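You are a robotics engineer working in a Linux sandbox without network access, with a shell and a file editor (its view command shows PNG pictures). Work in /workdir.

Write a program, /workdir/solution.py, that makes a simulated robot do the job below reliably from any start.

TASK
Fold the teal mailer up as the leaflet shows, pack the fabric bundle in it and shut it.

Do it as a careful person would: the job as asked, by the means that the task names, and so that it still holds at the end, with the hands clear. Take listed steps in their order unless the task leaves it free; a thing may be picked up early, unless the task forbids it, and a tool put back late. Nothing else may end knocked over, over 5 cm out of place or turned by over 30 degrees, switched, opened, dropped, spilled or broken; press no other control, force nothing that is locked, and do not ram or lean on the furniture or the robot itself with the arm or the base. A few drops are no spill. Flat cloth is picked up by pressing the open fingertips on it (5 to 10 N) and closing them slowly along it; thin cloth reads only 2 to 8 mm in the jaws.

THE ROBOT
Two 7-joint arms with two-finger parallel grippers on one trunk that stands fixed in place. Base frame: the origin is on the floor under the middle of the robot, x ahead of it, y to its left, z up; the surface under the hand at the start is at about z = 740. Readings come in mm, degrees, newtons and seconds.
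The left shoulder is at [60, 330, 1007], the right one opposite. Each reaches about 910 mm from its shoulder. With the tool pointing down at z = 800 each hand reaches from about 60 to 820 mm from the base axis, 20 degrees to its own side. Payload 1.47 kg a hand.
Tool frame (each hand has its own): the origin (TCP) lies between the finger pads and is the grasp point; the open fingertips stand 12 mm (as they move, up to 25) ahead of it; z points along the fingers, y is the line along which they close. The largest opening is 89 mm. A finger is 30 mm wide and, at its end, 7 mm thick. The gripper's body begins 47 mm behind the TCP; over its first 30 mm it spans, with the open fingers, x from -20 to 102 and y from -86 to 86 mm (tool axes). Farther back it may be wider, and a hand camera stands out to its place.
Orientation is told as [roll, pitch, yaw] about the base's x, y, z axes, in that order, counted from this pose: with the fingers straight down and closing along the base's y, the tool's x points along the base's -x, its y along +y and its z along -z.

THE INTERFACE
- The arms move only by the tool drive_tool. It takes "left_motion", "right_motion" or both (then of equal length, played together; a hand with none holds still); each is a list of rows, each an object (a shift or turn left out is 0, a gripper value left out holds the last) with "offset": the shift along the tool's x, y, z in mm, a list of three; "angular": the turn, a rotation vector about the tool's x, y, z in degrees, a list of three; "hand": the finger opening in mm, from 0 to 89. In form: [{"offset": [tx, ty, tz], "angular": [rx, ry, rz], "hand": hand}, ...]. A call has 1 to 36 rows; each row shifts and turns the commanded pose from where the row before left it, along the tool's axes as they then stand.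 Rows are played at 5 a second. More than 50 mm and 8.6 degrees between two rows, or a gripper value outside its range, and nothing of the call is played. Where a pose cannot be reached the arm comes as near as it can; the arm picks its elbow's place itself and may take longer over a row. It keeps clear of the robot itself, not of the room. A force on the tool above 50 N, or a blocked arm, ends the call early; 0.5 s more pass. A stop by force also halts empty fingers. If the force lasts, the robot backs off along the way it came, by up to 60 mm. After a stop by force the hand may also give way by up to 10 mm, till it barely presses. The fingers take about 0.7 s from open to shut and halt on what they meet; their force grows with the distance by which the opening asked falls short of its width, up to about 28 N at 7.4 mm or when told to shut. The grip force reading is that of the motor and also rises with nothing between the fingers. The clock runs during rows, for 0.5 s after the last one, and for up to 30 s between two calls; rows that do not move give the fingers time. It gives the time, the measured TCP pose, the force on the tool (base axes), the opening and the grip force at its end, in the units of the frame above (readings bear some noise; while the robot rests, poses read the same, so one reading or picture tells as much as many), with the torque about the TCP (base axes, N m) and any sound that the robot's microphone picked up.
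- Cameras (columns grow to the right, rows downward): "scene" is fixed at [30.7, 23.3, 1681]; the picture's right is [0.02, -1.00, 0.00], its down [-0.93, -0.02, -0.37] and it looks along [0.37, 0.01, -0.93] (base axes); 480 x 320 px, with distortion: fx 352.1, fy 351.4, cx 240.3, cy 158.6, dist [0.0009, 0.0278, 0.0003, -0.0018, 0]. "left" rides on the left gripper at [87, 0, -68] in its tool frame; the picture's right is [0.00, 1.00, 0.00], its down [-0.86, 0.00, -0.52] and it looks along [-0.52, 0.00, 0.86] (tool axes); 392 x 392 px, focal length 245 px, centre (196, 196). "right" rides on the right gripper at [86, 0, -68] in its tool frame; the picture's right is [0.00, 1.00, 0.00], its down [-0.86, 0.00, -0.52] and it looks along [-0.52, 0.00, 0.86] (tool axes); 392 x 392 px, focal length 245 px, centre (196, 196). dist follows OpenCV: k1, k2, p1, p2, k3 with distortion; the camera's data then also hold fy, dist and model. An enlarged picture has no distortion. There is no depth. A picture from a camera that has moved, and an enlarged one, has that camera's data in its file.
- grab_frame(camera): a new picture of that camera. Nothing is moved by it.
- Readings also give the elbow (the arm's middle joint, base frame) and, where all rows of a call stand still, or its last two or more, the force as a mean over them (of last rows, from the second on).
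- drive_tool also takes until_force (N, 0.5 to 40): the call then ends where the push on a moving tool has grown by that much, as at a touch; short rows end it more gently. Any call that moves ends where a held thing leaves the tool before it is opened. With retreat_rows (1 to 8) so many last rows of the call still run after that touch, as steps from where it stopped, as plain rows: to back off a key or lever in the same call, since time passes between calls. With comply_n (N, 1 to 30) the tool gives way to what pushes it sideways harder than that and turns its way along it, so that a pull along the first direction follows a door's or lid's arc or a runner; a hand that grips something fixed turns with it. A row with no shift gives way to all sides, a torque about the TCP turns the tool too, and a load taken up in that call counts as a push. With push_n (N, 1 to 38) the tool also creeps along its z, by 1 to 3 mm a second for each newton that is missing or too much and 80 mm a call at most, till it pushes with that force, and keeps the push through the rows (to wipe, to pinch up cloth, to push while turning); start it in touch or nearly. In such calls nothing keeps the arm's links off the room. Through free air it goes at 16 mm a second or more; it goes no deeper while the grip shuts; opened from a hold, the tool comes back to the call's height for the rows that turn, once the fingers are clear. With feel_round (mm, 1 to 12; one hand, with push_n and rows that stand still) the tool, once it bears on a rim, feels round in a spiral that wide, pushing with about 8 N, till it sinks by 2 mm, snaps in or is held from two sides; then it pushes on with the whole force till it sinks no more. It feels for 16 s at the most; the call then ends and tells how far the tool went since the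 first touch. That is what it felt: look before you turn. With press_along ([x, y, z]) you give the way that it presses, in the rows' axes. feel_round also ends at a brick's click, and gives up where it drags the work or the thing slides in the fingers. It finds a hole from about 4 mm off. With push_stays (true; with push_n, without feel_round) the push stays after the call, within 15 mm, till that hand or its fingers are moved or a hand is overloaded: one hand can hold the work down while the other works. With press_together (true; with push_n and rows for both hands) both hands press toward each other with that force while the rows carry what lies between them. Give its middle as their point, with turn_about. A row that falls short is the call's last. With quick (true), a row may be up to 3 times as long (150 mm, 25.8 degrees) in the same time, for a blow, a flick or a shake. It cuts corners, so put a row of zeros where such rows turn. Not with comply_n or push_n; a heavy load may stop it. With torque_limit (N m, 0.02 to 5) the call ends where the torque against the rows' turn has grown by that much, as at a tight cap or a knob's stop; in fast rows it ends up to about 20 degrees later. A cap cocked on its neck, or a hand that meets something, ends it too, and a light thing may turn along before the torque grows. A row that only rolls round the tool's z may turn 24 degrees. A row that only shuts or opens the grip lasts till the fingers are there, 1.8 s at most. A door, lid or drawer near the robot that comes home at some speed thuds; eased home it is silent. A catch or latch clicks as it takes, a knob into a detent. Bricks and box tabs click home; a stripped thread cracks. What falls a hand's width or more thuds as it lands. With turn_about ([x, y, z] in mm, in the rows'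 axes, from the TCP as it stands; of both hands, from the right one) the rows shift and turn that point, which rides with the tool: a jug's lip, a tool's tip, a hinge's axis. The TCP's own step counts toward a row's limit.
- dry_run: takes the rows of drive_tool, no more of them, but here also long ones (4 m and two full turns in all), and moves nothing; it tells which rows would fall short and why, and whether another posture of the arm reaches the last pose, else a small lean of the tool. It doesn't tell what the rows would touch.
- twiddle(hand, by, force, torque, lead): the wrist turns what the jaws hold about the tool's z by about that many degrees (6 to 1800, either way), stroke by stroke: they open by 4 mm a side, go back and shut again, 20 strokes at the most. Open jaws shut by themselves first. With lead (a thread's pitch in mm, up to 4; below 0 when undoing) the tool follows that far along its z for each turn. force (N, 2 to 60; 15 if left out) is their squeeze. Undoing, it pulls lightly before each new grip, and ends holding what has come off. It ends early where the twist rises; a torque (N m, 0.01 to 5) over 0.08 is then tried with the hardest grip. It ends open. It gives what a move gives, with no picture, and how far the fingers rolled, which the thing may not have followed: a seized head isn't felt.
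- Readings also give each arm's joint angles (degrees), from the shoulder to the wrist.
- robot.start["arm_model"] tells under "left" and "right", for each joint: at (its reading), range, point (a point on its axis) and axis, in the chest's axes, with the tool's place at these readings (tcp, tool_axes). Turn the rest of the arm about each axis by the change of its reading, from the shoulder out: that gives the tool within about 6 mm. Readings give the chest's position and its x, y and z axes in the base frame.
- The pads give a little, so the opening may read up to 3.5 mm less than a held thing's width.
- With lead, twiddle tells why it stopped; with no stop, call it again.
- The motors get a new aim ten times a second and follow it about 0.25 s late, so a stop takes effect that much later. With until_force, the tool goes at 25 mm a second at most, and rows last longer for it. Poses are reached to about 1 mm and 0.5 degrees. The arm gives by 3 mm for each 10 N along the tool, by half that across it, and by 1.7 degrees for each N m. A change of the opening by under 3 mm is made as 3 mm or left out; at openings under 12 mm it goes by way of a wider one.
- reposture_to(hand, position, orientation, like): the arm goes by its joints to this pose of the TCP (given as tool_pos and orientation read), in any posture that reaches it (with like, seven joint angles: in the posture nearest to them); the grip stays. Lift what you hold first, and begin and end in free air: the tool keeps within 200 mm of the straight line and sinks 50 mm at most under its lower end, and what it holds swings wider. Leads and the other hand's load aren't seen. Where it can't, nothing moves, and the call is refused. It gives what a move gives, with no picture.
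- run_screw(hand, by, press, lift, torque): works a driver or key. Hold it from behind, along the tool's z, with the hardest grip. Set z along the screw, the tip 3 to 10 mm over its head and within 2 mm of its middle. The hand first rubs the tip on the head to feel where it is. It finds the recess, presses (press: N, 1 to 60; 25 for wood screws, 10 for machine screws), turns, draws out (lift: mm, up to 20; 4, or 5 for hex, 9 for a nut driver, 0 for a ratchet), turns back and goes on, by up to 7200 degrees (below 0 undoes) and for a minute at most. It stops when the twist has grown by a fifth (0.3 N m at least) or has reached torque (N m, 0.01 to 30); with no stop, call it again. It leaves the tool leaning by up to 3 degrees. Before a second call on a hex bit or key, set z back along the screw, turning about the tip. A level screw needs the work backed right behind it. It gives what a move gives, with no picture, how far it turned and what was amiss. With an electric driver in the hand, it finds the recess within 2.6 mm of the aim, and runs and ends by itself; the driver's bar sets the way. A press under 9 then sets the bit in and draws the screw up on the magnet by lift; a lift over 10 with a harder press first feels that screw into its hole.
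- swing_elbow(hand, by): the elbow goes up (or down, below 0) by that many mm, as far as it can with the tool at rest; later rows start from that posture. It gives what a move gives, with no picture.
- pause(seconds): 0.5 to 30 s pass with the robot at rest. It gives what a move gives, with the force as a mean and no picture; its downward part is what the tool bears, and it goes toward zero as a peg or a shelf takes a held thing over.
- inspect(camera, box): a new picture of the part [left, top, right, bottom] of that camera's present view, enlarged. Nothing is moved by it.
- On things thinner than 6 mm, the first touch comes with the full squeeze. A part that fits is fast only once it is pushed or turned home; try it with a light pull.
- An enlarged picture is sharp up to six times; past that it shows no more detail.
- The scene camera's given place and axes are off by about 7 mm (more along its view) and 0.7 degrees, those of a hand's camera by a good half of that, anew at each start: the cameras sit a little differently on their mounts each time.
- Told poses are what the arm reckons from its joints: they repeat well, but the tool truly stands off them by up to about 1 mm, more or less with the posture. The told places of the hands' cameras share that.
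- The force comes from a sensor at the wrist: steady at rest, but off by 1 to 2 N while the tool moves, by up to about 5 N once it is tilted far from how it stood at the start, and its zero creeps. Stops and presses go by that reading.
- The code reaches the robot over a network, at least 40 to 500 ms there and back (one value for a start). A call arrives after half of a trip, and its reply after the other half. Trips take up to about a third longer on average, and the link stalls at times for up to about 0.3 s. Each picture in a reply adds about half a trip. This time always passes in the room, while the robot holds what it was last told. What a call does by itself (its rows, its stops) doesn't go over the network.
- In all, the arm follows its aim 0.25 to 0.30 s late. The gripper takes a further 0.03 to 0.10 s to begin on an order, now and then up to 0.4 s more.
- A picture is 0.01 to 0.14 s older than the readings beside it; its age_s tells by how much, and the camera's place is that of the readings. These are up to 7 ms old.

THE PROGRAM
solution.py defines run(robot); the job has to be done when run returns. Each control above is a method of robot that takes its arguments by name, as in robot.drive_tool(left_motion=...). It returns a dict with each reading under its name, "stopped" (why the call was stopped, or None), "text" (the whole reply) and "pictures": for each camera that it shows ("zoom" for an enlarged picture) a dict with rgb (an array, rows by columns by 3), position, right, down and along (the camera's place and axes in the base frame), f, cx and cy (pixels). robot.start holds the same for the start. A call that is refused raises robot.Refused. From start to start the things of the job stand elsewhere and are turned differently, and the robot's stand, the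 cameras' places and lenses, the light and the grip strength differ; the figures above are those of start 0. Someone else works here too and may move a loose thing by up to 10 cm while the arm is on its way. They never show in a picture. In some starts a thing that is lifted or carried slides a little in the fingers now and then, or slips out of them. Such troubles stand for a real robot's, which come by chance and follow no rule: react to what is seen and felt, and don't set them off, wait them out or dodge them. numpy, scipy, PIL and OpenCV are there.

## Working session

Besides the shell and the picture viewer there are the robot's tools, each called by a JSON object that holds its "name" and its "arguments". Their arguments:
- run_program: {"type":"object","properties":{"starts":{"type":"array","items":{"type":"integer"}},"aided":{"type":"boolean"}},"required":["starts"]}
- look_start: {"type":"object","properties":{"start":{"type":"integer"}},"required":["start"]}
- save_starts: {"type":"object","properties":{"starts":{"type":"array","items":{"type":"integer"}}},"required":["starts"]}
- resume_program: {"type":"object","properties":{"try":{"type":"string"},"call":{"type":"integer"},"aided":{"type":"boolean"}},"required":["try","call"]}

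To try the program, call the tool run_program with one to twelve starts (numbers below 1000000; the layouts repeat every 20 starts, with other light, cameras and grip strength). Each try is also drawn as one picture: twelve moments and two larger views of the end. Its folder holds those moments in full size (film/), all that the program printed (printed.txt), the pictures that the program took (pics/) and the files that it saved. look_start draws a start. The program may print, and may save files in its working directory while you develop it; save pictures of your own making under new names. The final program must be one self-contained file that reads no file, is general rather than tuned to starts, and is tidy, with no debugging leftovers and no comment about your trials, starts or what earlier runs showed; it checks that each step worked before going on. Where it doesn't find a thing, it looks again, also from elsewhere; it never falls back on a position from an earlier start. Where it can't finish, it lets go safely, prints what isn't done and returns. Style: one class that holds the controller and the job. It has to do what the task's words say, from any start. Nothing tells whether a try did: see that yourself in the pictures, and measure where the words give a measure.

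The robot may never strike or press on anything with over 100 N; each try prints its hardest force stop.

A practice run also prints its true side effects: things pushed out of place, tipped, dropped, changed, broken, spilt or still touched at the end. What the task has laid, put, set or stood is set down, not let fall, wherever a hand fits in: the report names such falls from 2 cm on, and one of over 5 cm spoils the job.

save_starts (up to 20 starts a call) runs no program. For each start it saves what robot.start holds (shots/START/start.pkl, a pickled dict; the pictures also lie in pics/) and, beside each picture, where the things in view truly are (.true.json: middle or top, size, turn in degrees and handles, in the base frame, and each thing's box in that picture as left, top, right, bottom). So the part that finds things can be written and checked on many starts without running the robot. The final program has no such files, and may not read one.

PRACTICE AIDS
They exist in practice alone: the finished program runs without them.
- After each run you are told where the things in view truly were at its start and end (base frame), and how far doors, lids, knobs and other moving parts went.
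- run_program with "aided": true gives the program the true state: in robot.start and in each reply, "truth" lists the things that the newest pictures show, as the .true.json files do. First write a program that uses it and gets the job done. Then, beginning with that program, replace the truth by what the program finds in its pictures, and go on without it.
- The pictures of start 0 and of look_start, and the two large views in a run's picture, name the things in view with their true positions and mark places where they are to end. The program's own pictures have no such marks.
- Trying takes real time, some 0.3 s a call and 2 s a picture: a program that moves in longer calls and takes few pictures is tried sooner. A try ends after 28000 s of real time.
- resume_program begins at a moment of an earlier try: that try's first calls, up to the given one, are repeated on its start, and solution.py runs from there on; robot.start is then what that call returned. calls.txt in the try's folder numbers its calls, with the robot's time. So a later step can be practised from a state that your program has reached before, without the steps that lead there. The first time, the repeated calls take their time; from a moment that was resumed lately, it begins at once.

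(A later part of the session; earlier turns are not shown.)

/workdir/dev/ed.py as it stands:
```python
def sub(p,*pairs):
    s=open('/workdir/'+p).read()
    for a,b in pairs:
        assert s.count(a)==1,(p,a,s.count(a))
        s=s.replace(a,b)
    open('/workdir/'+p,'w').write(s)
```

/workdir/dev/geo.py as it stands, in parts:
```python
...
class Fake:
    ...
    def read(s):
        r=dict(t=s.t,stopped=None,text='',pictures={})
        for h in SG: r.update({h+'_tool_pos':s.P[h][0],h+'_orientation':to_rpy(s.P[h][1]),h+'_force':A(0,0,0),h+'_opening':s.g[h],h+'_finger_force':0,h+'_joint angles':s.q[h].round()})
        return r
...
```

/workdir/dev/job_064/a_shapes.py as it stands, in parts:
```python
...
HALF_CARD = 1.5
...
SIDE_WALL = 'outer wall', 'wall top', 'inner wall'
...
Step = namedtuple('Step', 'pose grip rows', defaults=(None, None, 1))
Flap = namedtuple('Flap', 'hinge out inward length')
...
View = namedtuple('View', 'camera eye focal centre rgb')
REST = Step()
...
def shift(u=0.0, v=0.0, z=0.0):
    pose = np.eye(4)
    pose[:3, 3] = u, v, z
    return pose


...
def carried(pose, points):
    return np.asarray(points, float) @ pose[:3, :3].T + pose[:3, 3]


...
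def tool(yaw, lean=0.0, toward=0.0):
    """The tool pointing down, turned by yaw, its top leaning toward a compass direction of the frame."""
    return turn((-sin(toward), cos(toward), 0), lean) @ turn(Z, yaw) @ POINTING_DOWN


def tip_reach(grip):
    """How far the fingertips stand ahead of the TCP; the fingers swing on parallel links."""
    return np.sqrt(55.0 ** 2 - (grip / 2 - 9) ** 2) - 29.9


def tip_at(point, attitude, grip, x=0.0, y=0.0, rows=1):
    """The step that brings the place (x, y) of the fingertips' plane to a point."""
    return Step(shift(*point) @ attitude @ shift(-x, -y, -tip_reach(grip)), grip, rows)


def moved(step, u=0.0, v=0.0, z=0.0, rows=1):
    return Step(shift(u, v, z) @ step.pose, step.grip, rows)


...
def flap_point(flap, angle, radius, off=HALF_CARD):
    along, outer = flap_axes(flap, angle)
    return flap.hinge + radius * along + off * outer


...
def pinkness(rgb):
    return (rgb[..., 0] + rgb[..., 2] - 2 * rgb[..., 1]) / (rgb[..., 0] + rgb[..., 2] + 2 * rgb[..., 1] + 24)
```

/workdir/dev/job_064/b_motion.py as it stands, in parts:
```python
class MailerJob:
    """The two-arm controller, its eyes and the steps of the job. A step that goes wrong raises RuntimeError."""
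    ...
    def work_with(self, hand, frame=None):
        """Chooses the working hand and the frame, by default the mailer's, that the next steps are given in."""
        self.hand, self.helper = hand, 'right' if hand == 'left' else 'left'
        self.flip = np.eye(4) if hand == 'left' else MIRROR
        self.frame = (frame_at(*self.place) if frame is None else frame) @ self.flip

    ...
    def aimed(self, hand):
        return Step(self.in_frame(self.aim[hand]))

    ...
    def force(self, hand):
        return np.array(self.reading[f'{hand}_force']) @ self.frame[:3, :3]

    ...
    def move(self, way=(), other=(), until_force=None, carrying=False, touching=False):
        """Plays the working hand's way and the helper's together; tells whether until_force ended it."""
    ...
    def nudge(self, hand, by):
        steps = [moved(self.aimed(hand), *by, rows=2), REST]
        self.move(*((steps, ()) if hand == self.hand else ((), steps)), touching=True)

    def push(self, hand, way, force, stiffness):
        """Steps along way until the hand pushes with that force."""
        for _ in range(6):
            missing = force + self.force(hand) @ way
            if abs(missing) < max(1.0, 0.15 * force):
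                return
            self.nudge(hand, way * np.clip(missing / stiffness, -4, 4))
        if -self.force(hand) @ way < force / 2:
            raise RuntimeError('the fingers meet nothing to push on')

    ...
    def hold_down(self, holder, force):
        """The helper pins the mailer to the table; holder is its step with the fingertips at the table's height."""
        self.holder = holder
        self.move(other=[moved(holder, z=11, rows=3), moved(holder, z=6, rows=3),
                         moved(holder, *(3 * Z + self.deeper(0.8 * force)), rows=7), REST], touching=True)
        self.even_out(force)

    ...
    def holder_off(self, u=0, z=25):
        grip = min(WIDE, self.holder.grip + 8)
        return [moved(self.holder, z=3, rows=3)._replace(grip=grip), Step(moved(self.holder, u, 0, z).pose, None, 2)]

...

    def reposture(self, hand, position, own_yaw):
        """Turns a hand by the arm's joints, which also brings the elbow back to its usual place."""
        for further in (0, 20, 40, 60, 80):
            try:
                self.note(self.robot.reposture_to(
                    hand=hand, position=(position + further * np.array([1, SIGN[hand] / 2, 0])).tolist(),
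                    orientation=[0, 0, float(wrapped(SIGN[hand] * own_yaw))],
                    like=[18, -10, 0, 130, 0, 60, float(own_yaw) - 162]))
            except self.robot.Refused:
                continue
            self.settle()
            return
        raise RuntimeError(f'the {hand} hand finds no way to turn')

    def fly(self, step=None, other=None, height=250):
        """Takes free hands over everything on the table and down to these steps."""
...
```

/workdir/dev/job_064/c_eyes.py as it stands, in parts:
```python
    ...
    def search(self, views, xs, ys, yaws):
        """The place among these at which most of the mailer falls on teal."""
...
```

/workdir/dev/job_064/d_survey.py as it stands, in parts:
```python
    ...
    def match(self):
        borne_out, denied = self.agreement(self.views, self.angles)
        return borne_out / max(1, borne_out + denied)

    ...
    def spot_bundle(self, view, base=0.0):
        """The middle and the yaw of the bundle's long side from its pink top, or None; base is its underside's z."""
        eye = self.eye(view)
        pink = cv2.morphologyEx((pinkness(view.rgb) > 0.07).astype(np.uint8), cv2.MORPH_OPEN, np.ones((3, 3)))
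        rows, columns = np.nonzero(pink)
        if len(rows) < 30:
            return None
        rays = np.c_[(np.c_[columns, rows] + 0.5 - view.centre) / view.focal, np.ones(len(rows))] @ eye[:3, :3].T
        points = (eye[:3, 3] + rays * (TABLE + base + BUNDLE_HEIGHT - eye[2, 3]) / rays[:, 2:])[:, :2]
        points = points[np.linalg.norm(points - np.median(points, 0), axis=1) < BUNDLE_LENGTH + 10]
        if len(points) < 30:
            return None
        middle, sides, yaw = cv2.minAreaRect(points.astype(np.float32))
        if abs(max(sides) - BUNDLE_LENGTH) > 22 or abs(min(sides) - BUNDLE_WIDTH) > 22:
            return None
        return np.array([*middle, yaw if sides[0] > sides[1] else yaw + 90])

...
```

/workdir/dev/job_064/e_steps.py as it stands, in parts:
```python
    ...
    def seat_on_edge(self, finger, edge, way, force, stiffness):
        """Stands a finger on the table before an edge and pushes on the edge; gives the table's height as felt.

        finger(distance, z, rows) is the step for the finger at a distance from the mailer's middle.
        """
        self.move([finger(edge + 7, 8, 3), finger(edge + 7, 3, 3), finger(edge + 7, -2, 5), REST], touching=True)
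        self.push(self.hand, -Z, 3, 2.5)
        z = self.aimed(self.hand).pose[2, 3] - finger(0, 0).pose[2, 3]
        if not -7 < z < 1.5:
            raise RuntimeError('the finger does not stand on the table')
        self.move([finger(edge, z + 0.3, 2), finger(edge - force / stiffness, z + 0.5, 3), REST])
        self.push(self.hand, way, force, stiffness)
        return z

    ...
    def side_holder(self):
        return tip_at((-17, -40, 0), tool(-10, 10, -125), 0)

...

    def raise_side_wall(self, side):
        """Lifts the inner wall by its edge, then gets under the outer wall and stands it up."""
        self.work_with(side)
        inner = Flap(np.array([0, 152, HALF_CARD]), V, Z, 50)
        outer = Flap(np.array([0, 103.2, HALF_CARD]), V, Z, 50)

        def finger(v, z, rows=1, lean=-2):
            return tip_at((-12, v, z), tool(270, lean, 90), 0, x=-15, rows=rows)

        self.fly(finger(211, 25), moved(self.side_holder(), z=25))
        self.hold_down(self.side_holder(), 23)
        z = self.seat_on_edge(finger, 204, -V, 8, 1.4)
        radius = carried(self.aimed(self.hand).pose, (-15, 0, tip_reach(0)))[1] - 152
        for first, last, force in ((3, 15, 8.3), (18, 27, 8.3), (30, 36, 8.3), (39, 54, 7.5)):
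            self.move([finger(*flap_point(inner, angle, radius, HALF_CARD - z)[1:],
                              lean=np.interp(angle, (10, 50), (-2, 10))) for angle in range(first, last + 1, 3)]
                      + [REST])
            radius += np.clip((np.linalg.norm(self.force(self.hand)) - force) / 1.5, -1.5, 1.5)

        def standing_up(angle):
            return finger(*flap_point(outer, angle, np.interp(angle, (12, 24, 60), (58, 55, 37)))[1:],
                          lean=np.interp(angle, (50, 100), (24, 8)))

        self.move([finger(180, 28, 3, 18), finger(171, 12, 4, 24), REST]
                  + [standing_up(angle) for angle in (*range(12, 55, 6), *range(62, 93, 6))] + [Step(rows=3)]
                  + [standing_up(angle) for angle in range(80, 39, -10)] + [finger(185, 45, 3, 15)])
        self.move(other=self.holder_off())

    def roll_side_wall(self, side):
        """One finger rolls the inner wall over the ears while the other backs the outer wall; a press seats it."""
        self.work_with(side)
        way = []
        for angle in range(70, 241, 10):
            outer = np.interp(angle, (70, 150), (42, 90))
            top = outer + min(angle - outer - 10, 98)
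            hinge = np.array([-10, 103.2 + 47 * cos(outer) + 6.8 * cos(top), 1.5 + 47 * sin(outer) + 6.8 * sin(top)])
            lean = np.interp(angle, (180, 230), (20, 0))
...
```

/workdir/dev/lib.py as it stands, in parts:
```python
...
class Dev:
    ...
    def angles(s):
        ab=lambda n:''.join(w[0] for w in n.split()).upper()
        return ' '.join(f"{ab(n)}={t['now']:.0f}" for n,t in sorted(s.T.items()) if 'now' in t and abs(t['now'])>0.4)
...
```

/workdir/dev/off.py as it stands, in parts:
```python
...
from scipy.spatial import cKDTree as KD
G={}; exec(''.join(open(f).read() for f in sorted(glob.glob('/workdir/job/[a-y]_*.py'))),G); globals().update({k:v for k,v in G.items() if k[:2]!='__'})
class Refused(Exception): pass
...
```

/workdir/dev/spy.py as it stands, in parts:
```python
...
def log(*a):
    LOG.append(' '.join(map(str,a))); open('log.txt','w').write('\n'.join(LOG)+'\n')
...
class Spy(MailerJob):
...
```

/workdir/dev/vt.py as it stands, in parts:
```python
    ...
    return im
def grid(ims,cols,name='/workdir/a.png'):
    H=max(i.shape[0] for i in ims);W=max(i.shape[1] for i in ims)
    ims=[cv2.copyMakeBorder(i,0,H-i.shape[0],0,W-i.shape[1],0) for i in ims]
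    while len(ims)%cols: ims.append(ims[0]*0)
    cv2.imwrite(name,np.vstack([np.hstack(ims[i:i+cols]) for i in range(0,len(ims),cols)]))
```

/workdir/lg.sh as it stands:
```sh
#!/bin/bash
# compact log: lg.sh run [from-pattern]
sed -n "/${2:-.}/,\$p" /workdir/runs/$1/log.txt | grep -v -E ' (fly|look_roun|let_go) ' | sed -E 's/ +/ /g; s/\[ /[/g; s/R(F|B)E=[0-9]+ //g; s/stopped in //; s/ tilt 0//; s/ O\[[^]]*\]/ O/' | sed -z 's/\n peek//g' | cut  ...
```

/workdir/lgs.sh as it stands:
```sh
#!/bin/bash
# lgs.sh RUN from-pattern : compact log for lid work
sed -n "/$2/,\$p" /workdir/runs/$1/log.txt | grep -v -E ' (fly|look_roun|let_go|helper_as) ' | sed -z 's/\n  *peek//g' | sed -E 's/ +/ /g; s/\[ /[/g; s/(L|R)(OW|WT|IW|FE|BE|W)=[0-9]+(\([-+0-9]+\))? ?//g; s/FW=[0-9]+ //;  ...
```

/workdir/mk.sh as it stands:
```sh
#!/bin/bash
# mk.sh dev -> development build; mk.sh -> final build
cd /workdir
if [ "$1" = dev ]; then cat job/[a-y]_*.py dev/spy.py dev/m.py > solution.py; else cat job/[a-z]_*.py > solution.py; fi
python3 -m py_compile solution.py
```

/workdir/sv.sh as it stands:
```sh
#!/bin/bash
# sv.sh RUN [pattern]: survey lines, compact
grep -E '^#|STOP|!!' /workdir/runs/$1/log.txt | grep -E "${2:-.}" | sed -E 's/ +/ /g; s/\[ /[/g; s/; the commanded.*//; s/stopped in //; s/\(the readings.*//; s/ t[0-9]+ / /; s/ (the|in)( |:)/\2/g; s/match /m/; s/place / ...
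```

```bash
cd /workdir && f(){ W=165 ./lg.sh $1 "$2" | sed "/$3/q" | sed -E 's/(L|R)(FE|BE|W)=[0-9]+(\([-+0-9]+\))? ?//g' | grep -v -E 'hold_down'; }; f 064_start50 'fold the left ears' 'square the' | tail -n +2
```

```text
 159 nudge H[-12.8 226.3 26. ]F[0.2 -0.3 -0.1]g0 OF[-0.9 -1.9 21.3]g0
 160 seat_on_e H[-11.9 225.8 0.3]F[-3.5 1.4 9.2]g0 OF[-0.5 -1.8 20.8]g0
 161 nudge H[-12.5 225.5 1.7]F[0.5 -0.1 -0.3]g0 OF[-0.5 -1.5 21.2]g0
 162 nudge H[-11.6 226.4 0.6]F[0.1 0.5 1.2]g0 OF[-0.6 -1.8 21.1]g0
 163 nudge H[-11.6 226.4 0.6]F[-0.9 0.5 4.3]g0 OF[-0.6 -1.7 20.9]g0
 164 nudge H[-11.6 226.4 0.6]F[-0.8 0.5 4.2]g0 OF[-0.7 -1.8 21. ]g0
 165 nudge H[-11.6 226.4 0.6]F[-0.8 0.6 4.3]g0 OF[-0.6 -1.7 20.9]g0
 166 nudge H[-12.1 226. 0.9]F[0.5 -0.5 -0.2]g0 OF[-0.9 -1.8 21.1]g0
#11 call 172 t375 raise the left wall: place [362.9 -1.4 0.1] err [-0.1 -0.2 0.2] match 0.93 FW=80 
 175 nudge H[-12.6 226. 25.1]F[0.3 -0. -0.3]g0 OF[-0.3 -2.2 21.6]g0
 176 seat_on_e H[-12.2 225.7 0.4]F[-3.3 1.9 9.4]g0 OF[-0. -2.2 21.2]g0
 177 nudge H[-12.8 225.5 1.7]F[0.2 -0.3 -0.1]g0 OF[-1. -2.8 23.3]g0
 178 nudge H[-12.3 225.8 0.6]F[-1.7 -0.3 3.7]g0 OF[-0.2 -2.1 21.4]g0
 179 seat_on_e H[-11.8 217.6 1. ]F[2.8 8.4 0.3]g0 OF[-0.3 -2.5 21.8]g0
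 180 raise_sid H[-12. 216.7 11.2]F[1.5 8.6 0.3]g0 OF[-0.4 -2.6 22. ]g0
 181 raise_sid H[-12.3 213.7 20.7]F[2. 8.8 1.4]g0 OF[-0.3 -2.9 22. ]g0
 182 raise_sid H[-12. 209.9 26.3]F[0.1 7.8 2. ]g0 OF[-0.3 -2.8 21.6]g0
 183 raise_sid H[-12. 199.1 37.3]F[-0.6 7.3 5.3]g0 OF[-0.4 -3. 21.6]g0
 STOP row 5 (right hand): the force on the tool passed its limit at 50 N (the readings are from after the stop); th
 185 raise_sid H[-11.5 199.8 41.6]F[0.4 -0.1 0. ]g0 OF[-2.3 -3.8 22.5]g0
 186 raise_sid H[-11.3 199.5 41.4]F[0.4 -0.2 0. ]g0 OF[0.1 0.1 0.2]g8
#12 call 190 t413 raise the left wall: place [364. -8.4 -0.5] err [-0. -0.3 0. ] match 0.93 FW=80 LWT=10(-6) 
 193 nudge H[-11.9 226. 26.3]F[0.2 0. -0.4]g0 OF[-0.6 -0.8 19.6]g0
 194 nudge H[-12. 226. 26.3]F[0.1 -0.2 -0.4]g0 OF[-0.6 -1.5 23.4]g0
 195 seat_on_e H[-12.5 225.8 0.6]F[-4.9 2.2 14.5]g0 OF[-0.4 -1.2 22.9]g0
 196 nudge H[-12.5 225.9 1.7]F[0.5 -0.2 -0.2]g0 OF[-0.6 -1.4 23.4]g0
 197 nudge H[-12.1 226.4 0.8]F[0.5 -0.2 -0.4]g0 OF[-0.4 -1.4 23.9]g0
 198 nudge H[-12. 226.2 0.7]F[-0.8 0.7 3. ]g0 OF[-0.6 -1.2 23.4]g0
 199 seat_on_e H[-11.1 217.3 0.8]F[2.5 10.2 4. ]g0 OF[-0.7 -1.7 23.4]g0
 200 nudge H[-11. 217.2 0.7]F[0.8 6.2 4.2]g0 OF[-0.5 -1.7 23.7]g0
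 201 nudge H[-11.1 217.2 0.7]F[2.7 7.5 3.5]g0 OF[-0.6 -1.8 23.6]g0
 202 raise_sid H[-11.4 213.7 11. ]F[1.8 3.9 0.7]g0 OF[-0.6 -1.6 23.3]g0
 203 raise_sid H[-11.5 209.5 18.6]F[1.9 2.7 0.4]g0 OF[-0.6 -1.6 23.6]g0
 204 raise_sid H[-11.4 205. 23.7]F[1.4 4. 1.7]g0 OF[-0.6 -1.7 23.6]g0
 205 raise_sid H[-11.9 193.7 31.6]F[1.2 2.6 0.5]g0 OF[-0.6 -1.5 23.3]g0
 206 raise_sid H[-12.6 199.8 40.8]F[0.3 0. -0.2]g0 OF[-0.8 -1.8 23.3]g0
 207 raise_sid H[-12.2 199.4 40.7]F[0.1 0.1 -0.2]g0 OF[0.2 0.1 0.2]g8
#13 call 211 t453 raise the left wall: place [363.6 -9.1 -0.4] err [-0.4 -0.1 0.2] match 0.90 LOW=43 LWT=17(-6) LIW=4(+6) 
 216 square_wa H[271. 0.3 44.6]F[0.5 -0.3 -0.4]g89 OF[0.1 0.1 0.1]g88
 217 square_wa H[271.4 0. 44.5]F[0.6 -0.3 -0.7]g89 OF[0.3 0.2 0.2]g88
#14 call 221 t480 square the walls: place [364.5 1.1 -0.1] err [-0.6 1.2 0.2] match 0.91 FW=88 BW=92 LOW=40 LWT=17(-6) LIW=4(+6) 
```

```bash
cd /workdir && cat > dev/rs.py <<'EOF'
import re,sys,glob
for pat in sys.argv[1:]:
  for f in sorted(glob.glob(f'/workdir/runs/{pat}*/log.txt')):
    rows=[];stop=''
    for l in open(f):
        m=re.match(r'\s+\d+ raise_sid H\[(.*?)\]F\[(.*?)\]',l)
        if m: rows.append(([float(x) for x in m[1].split()],[float(x) for x in m[2].split()]))
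        if 'passed its limit' in l: stop+=re.search(r'row (\d+)',l)[1]+' '
        if l.startswith('#'):
            if rows:
                side='L' if 'left wall' in l else 'R'
                g=lambda n:(re.search(rf' {side}{n}=(-?\d+)',l) or [0,'0'])[1]
                print(f.split('/')[-2][-2:],side,' '.join(f"{p[1]:.0f},{p[2]:.0f}:{F[1]:.0f},{F[2]:.0f}" for p,F in rows[:4:3]),g('OW'),g('WT'),g('IW'),stop and 'STOP '+stop)
            rows=[];stop=''
EOF
python3 dev/rs.py 061 063 064 | column -c 150
```

```text
bash: column: command not found
Exception ignored on flushing sys.stdout:
BrokenPipeError: [Errno 32] Broken pipe
```

```bash
cd /workdir && ls runs/064_start50/pics | sed -n '1p;$p'; cat > /tmp/b.py <<'EOF'
import pickle,glob,numpy as np,cv2
G={}; exec(''.join(open(f).read() for f in sorted(glob.glob('/workdir/job/[a-y]_*.py'))),G); globals().update({k:v for k,v in G.items() if k[:2]!='__'})
S=pickle.load(open('/workdir/runs/064_start50/sv22.pkl','rb'))
J=MailerJob.__new__(MailerJob); J.__dict__.update(S['after'])
ims=[]
for c,p in S['taken']:
    if c!='right': continue
    eye=shift(*p['position']); eye[:3,:3]=np.array([p[a] for a in ('right','down','along')]).T
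    v=View(c,eye,p['f'],np.array([p['cx'],p['cy']]),cv2.GaussianBlur(p['rgb'].astype(np.float32),(0,0),0.5))
    print(np.round(eye[:3,3]),J.spot_bundle(v))
    if len(ims)<2: ims.append(np.hstack([p['rgb'],np.repeat((pinkness(v.rgb)>0.07)[...,None],3,2).astype(np.uint8)*255]))
cv2.imwrite('/workdir/a.png',np.hstack(ims)[::1,::1,::-1][:,:])
EOF
python3 /tmp/b.py | head -6
```

```text
000_left.json
554_right.png
[ 608. -265.  940.] [ 522.22027588 -254.89382935  173.8256073 ]
[ 608. -263.  842.] None
[ 608. -262.  943.] [ 521.97625732 -254.83564758  173.90844727]
[ 608. -262.  940.] [ 522.25787354 -255.03016663  174.08982849]
[ 608. -263.  843.] None
[ 608. -263.  943.] [ 522.24719238 -254.98425293  174.18300629]
```

View /workdir/a.png

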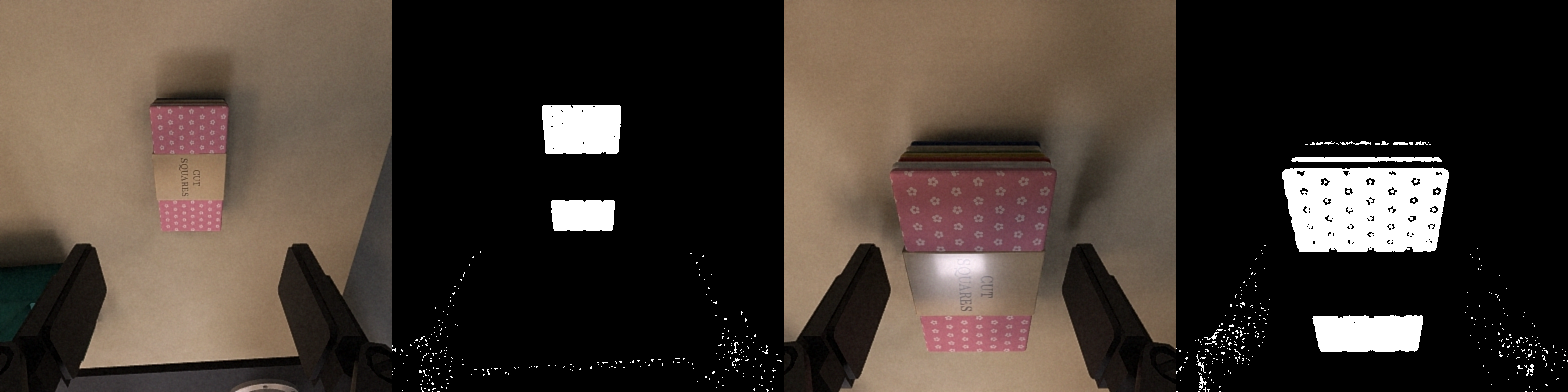

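```bash
cd /workdir && python3 dev/rs.py 061 063 064 | paste - - | expand -t 48
```

```text
20 L 216,10:6,-0 198,35:4,3 42 11 9             20 R 216,12:7,-0 197,37:5,2 43 16 5 
23 L 216,11:10,0 198,36:6,4 42 7 20             23 R 216,11:7,1 198,36:5,3 42 14 6 
24 L 215,10:7,-0 198,35:5,2 42 14 5             24 R 217,11:6,0 198,37:4,2 43 16 3 
25 L 216,10:9,0 197,36:3,0 43 6 12              27 L 216,11:9,2 199,36:6,5 43 8 20 
27 R 216,10:10,1 197,35:3,1 42 12 2             28 L 215,10:5,-0 198,35:6,4 42 6 16 
28 R 217,11:8,0 198,37:3,1 43 13 6              29 L 216,10:6,-0 198,35:4,2 43 5 18 
29 R 217,11:4,-1 199,37:4,2 43 16 3             31 L 216,10:11,-0 199,38:7,4 43 12 8 
31 R 216,11:7,0 197,35:3,0 42 10 7              13 L 214,9:8,1 198,33:5,2 41 14 4 
13 R 216,11:6,0 197,36:2,0 43 12 5              14 L 215,10:8,1 196,34:4,2 42 7 13 
14 R 218,10:8,-0 199,37:5,1 43 16 3             16 L 216,11:6,0 198,36:7,6 42 5 15 
16 R 216,12:6,0 198,36:4,2 43 17 1              17 L 216,11:9,1 198,34:5,3 42 8 13 
17 R 217,12:8,1 198,36:5,4 43 8 14              18 L 215,11:7,-0 197,35:6,4 43 16 3 
18 R 217,11:6,-0 198,35:5,3 43 8 13             19 L 217,12:7,0 197,36:3,1 43 16 3 
19 R 215,10:9,1 198,37:5,2 42 15 3              23 L 216,10:8,-0 200,36:8,6 43 8 12 
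23 R 216,10:9,1 198,35:5,3 42 9 14              25 L 216,10:6,-0 198,35:6,3 43 12 8 
25 R 215,10:8,1 197,36:4,2 42 13 4              40 L 216,11:8,0 198,36:7,5 43 13 7 
40 R 216,11:7,0 198,36:5,2 42 15 4              41 L 217,11:8,1 200,36:7,5 0 7 6 STOP 6 
41 L 214,10:4,2 195,31:3,2 43 12 10             41 R 216,10:4,0 199,34:4,2 41 13 3 
42 L 214,10:8,0 198,34:5,2 41 14 5              42 R 217,11:8,0 199,37:6,2 43 16 1 
43 L 215,11:8,0 196,34:4,1 42 12 5              43 R 217,11:8,1 199,37:6,2 43 16 3 
44 L 216,11:7,0 198,36:5,2 42 15 3              44 R 216,10:8,1 197,35:3,0 43 12 5 
46 L 215,11:8,1 196,34:3,1 41 7 13              46 R 217,12:3,0 198,38:5,3 0 0 2 STOP 8 6 
46 R 213,12:2,0 194,32:2,1 43 16 4              47 L 217,10:8,1 199,35:5,4 43 10 10 
47 R 215,10:8,1 198,36:5,2 42 15 3              50 L 217,11:9,0 199,37:7,5 0 10 0 STOP 5 
50 L 214,11:4,1 194,32:3,0 43 17 4              50 R 216,11:7,0 197,36:3,1 43 14 4 
```

```bash
cd /workdir && ./sv.sh 064_start46 '^#' | cut -c1-75 | sed -n '11,17p'; cat > /tmp/e3.py <<'EOF'
exec(open('/workdir/dev/ed.py').read())
sub('job/b_motion.py',
("""        for _ in range(6):
            missing = force + self.force(hand) @ way
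            if abs(missing) < max(1.0, 0.15 * force):
                return
            self.nudge(hand, way * np.clip(missing / stiffness, -4, 4))
        if -self.force(hand) @ way < force / 2:
""","""        felt = []
        for _ in range(7):
            felt.append(-self.force(hand) @ way)
            if abs(force - felt[-1]) < max(1.4, 0.15 * force):
                return
            self.nudge(hand, way * np.clip((force - felt[-1]) / stiffness, -4, 4))
        if max(felt) < force / 2:
"""))
sub('job/e_steps.py',("self.push(self.hand, -Z, 3, 2.5)","self.push(self.hand, -Z, 3, 3.2)"))
sub('job/d_survey.py',
("""        rows, columns = np.nonzero(pink)
        if len(rows) < 30:
            return None
""","""        _, patches, stats, _ = cv2.connectedComponentsWithStats(pink)
        areas = stats[:, cv2.CC_STAT_AREA] * (np.arange(len(stats)) > 0)
        rows, columns = np.nonzero(areas[patches] > 0.1 * areas.max())
        if len(rows) < 30:
            return None
"""))
EOF
python3 /tmp/e3.py; cat > dev/vb.py <<'EOF'
"offline check of spot_bundle on all pictures kept with the surveys"
import pickle,glob,numpy as np,cv2,sys
def load(d):
    G={}; exec(''.join(open(f).read() for f in sorted(glob.glob(f'/workdir/{d}/[a-y]_*.py'))),G); return G
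for d in ('dev/job_064','job'):
  G=load(d); res={}
  for run in sorted(glob.glob('/workdir/runs/06[134]_*')):
    prev=None
    for f in sorted(glob.glob(run+'/sv*.pkl')):
        S=pickle.load(open(f,'rb')); J=G['MailerJob'].__new__(G['MailerJob']); J.__dict__.update(S['after'])
        b=S['things'].get('fabric bundle')
        if S['name'].startswith(('clear','pack')):
          for c,p in S['taken']:
            eye=G['shift'](*p['position']); eye[:3,:3]=np.array([p[a] for a in ('right','down','along')]).T
            v=G['View'](c,eye,p['f'],np.array([p['cx'],p['cy']]),cv2.GaussianBlur(p['rgb'].astype(np.float32),(0,0),0.5))
            kind=c if c=='scene' else 'close' if eye[2,3]<870 else 'mid' if eye[2,3]<990 else 'far'
            r=J.spot_bundle(v)
            e=np.inf if r is None else min(np.linalg.norm(r[:2]-t['centre'][:2]) for t in (b,prev) if t)
            res.setdefault(kind,[]).append(e)
        prev=b or prev
  print(d,{k:(len(v),int(np.isinf(v).sum()),np.round(np.percentile([x for x in v if np.isfinite(x)],[50,90,100]),1).tolist()) for k,v in res.items()})
EOF
python3 dev/vb.py
```

```text
#10 call 142 fold left ears: [363.7 -0.4 -0. ] err [-1. 0.2 -0.3] m0.89 FW=
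#11 call 159 raise left wall: [363.3 -0.6 0.2] err [-1. 0.3 -0.1] m0.91 FW=
#12 call 169 square walls: [363.5 1.4 0.3] err [-2.5 1. -0.2] m0.87 FW=90 B
#13 call 186 roll left wall: [364.1 2.8 0.4] err [-1.2 0.4 -0.3] m0.92 FW=8
#14 call 207 raise right wall: [363.1 32. 0.9] err [-0.9 0.2 0.2] m0.90 FW=
#15 call 225 raise right wall: [363.8 32.4 0.7] err [-0.9 1. -0.1] m0.88 LW
#16 call 242 roll right wall: [364.5 32. 0.9] err [-0.8 0.6 0. ] m0.91 LWT=
dev/job_064 {'scene': (73, 21, [12.4, 18.1, 24.1]), 'mid': (72, 0, [1.0, 2.8, 87.0]), 'close': (59, 11, [1.7, 3.4, 86.1]), 'far': (99, 35, [1.9, 3.3, 6.4])}
job {'scene': (73, 21, [12.4, 18.1, 24.1]), 'mid': (72, 0, [1.0, 2.8, 87.0]), 'close': (59, 1, [1.5, 3.1, 87.6]), 'far': (99, 35, [1.9, 3.3, 6.4])}
```

```bash
cd /workdir && cat > /tmp/e4.py <<'EOF'
exec(open('/workdir/dev/ed.py').read())
s=open('job/e_steps.py').read()
i=s.index('    def raise_side_wall(self, side):'); j=s.index('    def roll_side_wall(self, side):')
s=s[:i]+'''    def raise_side_wall(self, side):
        """Lifts the inner wall by its edge until it stays ajar, then gets under the outer wall and stands it up."""
        self.work_with(side)
        inner = Flap(np.array([0, 152, HALF_CARD]), V, Z, 50)
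        outer = Flap(np.array([0, 103.2, HALF_CARD]), V, Z, 50)

        def finger(v, z, rows=1, lean=-2):
            return tip_at((-12, v, z), tool(270, lean, 90), 0, x=-15, rows=rows)

        def lifting(angle, radius):
            return finger(*flap_point(inner, angle, radius, HALF_CARD - z)[1:],
                          lean=np.interp(angle, (10, 50), (-2, 10)))

        def standing_up(angle):
            return finger(*flap_point(outer, angle, np.interp(angle, (12, 24, 60), (58, 55, 37)))[1:],
                          lean=np.interp(angle, (50, 100), (24, 8)))

        self.fly(finger(211, 25), moved(self.side_holder(), z=25))
        self.hold_down(self.side_holder(), 23)
        z = 0.0
        if sum(self.angles[f'{side} {part}'] for part in SIDE_WALL) < 15:
            z = self.seat_on_edge(finger, 204, -V, 8, 1.4)
            radius = carried(self.aimed(self.hand).pose, (-15, 0, tip_reach(0)))[1] - 152
            for first, last, force in ((3, 15, 8.3), (18, 27, 8.3), (30, 36, 8.3), (39, 54, 7.5)):
                self.move([lifting(angle, radius) for angle in range(first, last + 1, 3)] + [REST])
                radius += np.clip((np.linalg.norm(self.force(self.hand)) - force) / 1.5, -1.5, 1.5)
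            self.move([lifting(angle, radius + slack) for angle, slack in ((46, 1), (38, 3), (30, 6), (24, 12))])
        self.move([finger(211, 14, 2), finger(210, z + 2, 4), finger(201, z + 2.5, 3), finger(198, z + 9, 2, 4),
                   finger(194, 14, 2, 12), finger(186, 16, 2, 18), finger(171, 13, 3, 24), REST])
        self.move([standing_up(angle) for angle in (*range(12, 55, 6), *range(62, 93, 6))] + [Step(rows=3)]
                  + [standing_up(angle) for angle in range(80, 39, -10)] + [finger(185, 45, 3, 15)])
        self.move(other=self.holder_off())

'''+s[j:]
open('job/e_steps.py','w').write(s)
EOF
python3 /tmp/e4.py; cat > dev/m.py <<'EOF'
def run(robot):
    Spy(robot).run()
EOF
./mk.sh dev; for s in 40 44 46; do ./lgs.sh 064_start$s 'bend the tuck' | sed -E 's/ OF\[[^]]*\](g[0-9]+)?//; s/ O\[[^]]*\]F/ O/' | grep -v nudge | sed -n '1,8p;14,15p' | cut -c1-120; done
```

```text
#21 call 296 t763 bend the tuck again: place [365.7 2.5 0.7] err [-0.3 0.9 0.1] match 0.95 BW=90 L=-4 T=53(-3) 
 299 H[37. -0.3 157.1]F[-0.5 0.3 3.4]g89 O[0.4 0.1 0.2] BW=90 T=83 [0.3 -0.9 -0.1]
 301 H[4.6 0.5 148.6]F[-0.2 0.3 3.1]g89 O[0.2 0. 0.3] BW=92 L=18 T=71 [0.3 -0.9 -0.1]
 303 H[-24.4 0.1 132.9]F[-2.4 1.6 6.5]g89 O[0.2 -0.1 0.4] BW=92 L=36 T=56 [0.3 -0.9 -0.1]
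 305 H[-47.3 0.1 104.8]F[-1.3 0.1 3.4]g89 O[0.2 0. 0.3] BW=92 L=57 T=53 [2.3 -0.7 -0.1]
 307 H[-58.9 0.4 72.9]F[0.1 0.4 1.7]g89 O[0.3 -0.1 0.4] BW=92 L=76 T=53 [3.3 -0.9 -0.1]
 309 H[-54.6 -0.1 87.8]F[-0.2 0.2 1.2]g89 O[0.1 0.1 0.4] BW=92 L=67 T=53 [3.5 -0.7 -0.3]
 311 H[-36.6 0.5 118.6]F[-0.5 0.1 0.3]g89 O[0.2 0. 0.4] BW=92 L=47 T=53 [4.1 -0.5 -0.4]
 326 H[-32.7 -0.8 80.6]F[-3.9 0.2 2.2]g44 O[2.1 -0.5 1. ] BW=91 L=59 T=85 [1.9 -0.8 -0.1]
 328 H[-25.3 -0.7 83.2]F[-4.8 1. 2.6]g39 O[2.9 -0.3 0.3] BW=91 L=57 T=100 [1.9 -1. -0. ]
#21 call 291 t718 bend the tuck again: place [371.9 1.7 0.9] err [1.1 0.7 0. ] match 0.95 BW=90 L=-8 T=54 
 294 H[45.4 0.2 157.3]F[-0.7 0.8 3.8]g89 O[-0.1 0.1 0.1] BW=90 T=84 [-1.1 -0.7 -0. ]
 296 H[9.9 0.7 149.8]F[0.1 0.1 1.5]g89 O[-0.1 0.1 0.1] BW=91 L=16 T=72 [-1.1 -0.7 -0. ]
 298 H[-21.6 0.5 134. ]F[-0.2 1.5 3.4]g89 O[0. 0. 0.1] BW=92 L=34 T=56 [-1.1 -0.7 -0. ]
 300 H[-45.8 0. 107.5]F[-1.3 0.6 2.9]g89 O[0.1 0.1 0. ] BW=92 L=55 T=54 [-0.1 -0.3 -0.2]
 302 H[-58.3 0.1 73.3]F[-1.1 0.1 1.3]g89 O[-0.1 0.1 0. ] BW=92 L=75 T=54 [2.1 -0.3 -0.4]
 304 H[-54.7 0.3 87.5]F[-1.7 0.2 1.3]g89 O[-0. 0.2 0. ] BW=92 L=67 T=54 [2.3 -0.3 -0.2]
 306 H[-36. 0.1 117.1]F[-0.4 0.3 0.1]g89 O[-0.1 0.1 0. ] BW=92 L=48 T=54 [2.9 -0.3 -0.2]
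 321 H[-32.3 -0.2 80.6]F[-3. -0.1 1.7]g44 O[2. -0.1 -0.3] BW=91 L=60 T=83 [2.6 -0.6 -0. ]
 STOP stopped in row 4 (left hand): the held thing left the tool; the commanded pose is now the measured one
#22 call 310 t774 bend the tuck again: place [366.8 32.4 1. ] err [-1.2 1.2 -0.1] match 0.94 BW=90 L=-5 T=53(-3) 
 313 H[40.4 -0.3 156.4]F[-0.9 0.5 4.2]g89 O[0.5 0.3 0.2] BW=90 T=85 [1.2 -1.2 0.1]
 315 H[6.5 0.1 148.7]F[0.2 -1.4 2.2]g89 O[0.4 0.5 0.4] BW=92 L=17 T=71 [1.2 -1.2 0.1]
 317 H[-22.9 0.2 133.1]F[-1.1 0.8 5.6]g89 O[0.4 0.5 0.4] BW=92 L=36 T=56 [1.2 -1.2 0.1]
 319 H[-46.2 -0.2 105.3]F[-1.2 -0.6 3.8]g89 O[0.4 0.4 0.3] BW=92 L=56 T=54 [4. -0.4 -0.2]
 321 H[-58. 0.2 72.5]F[0.4 -0.8 2.1]g89 O[0.4 0.5 0.3] BW=92 L=75 T=54 [6.2 -0.6 0.1]
 323 H[-54.6 -0.4 86.6]F[-0.9 -0.7 2.2]g89 O[0.4 0.4 0.4] BW=92 L=67 T=53 [6.2 -0.6 0.1]
 325 H[-36.3 0.2 117.5]F[-0.8 0.1 1.7]g89 O[0.4 0.5 0.4] BW=92 L=48 T=53 [7. -0.6 -0.2]
 340 H[-32.3 -0.2 79.7]F[-3. -1.3 2.1]g44 O[2.9 -0. -0.4] BW=91 L=61 T=85 [2.4 -1.2 0.1]
 STOP stopped in row 4 (left hand): the held thing left the tool; the commanded pose is now the measured one
```

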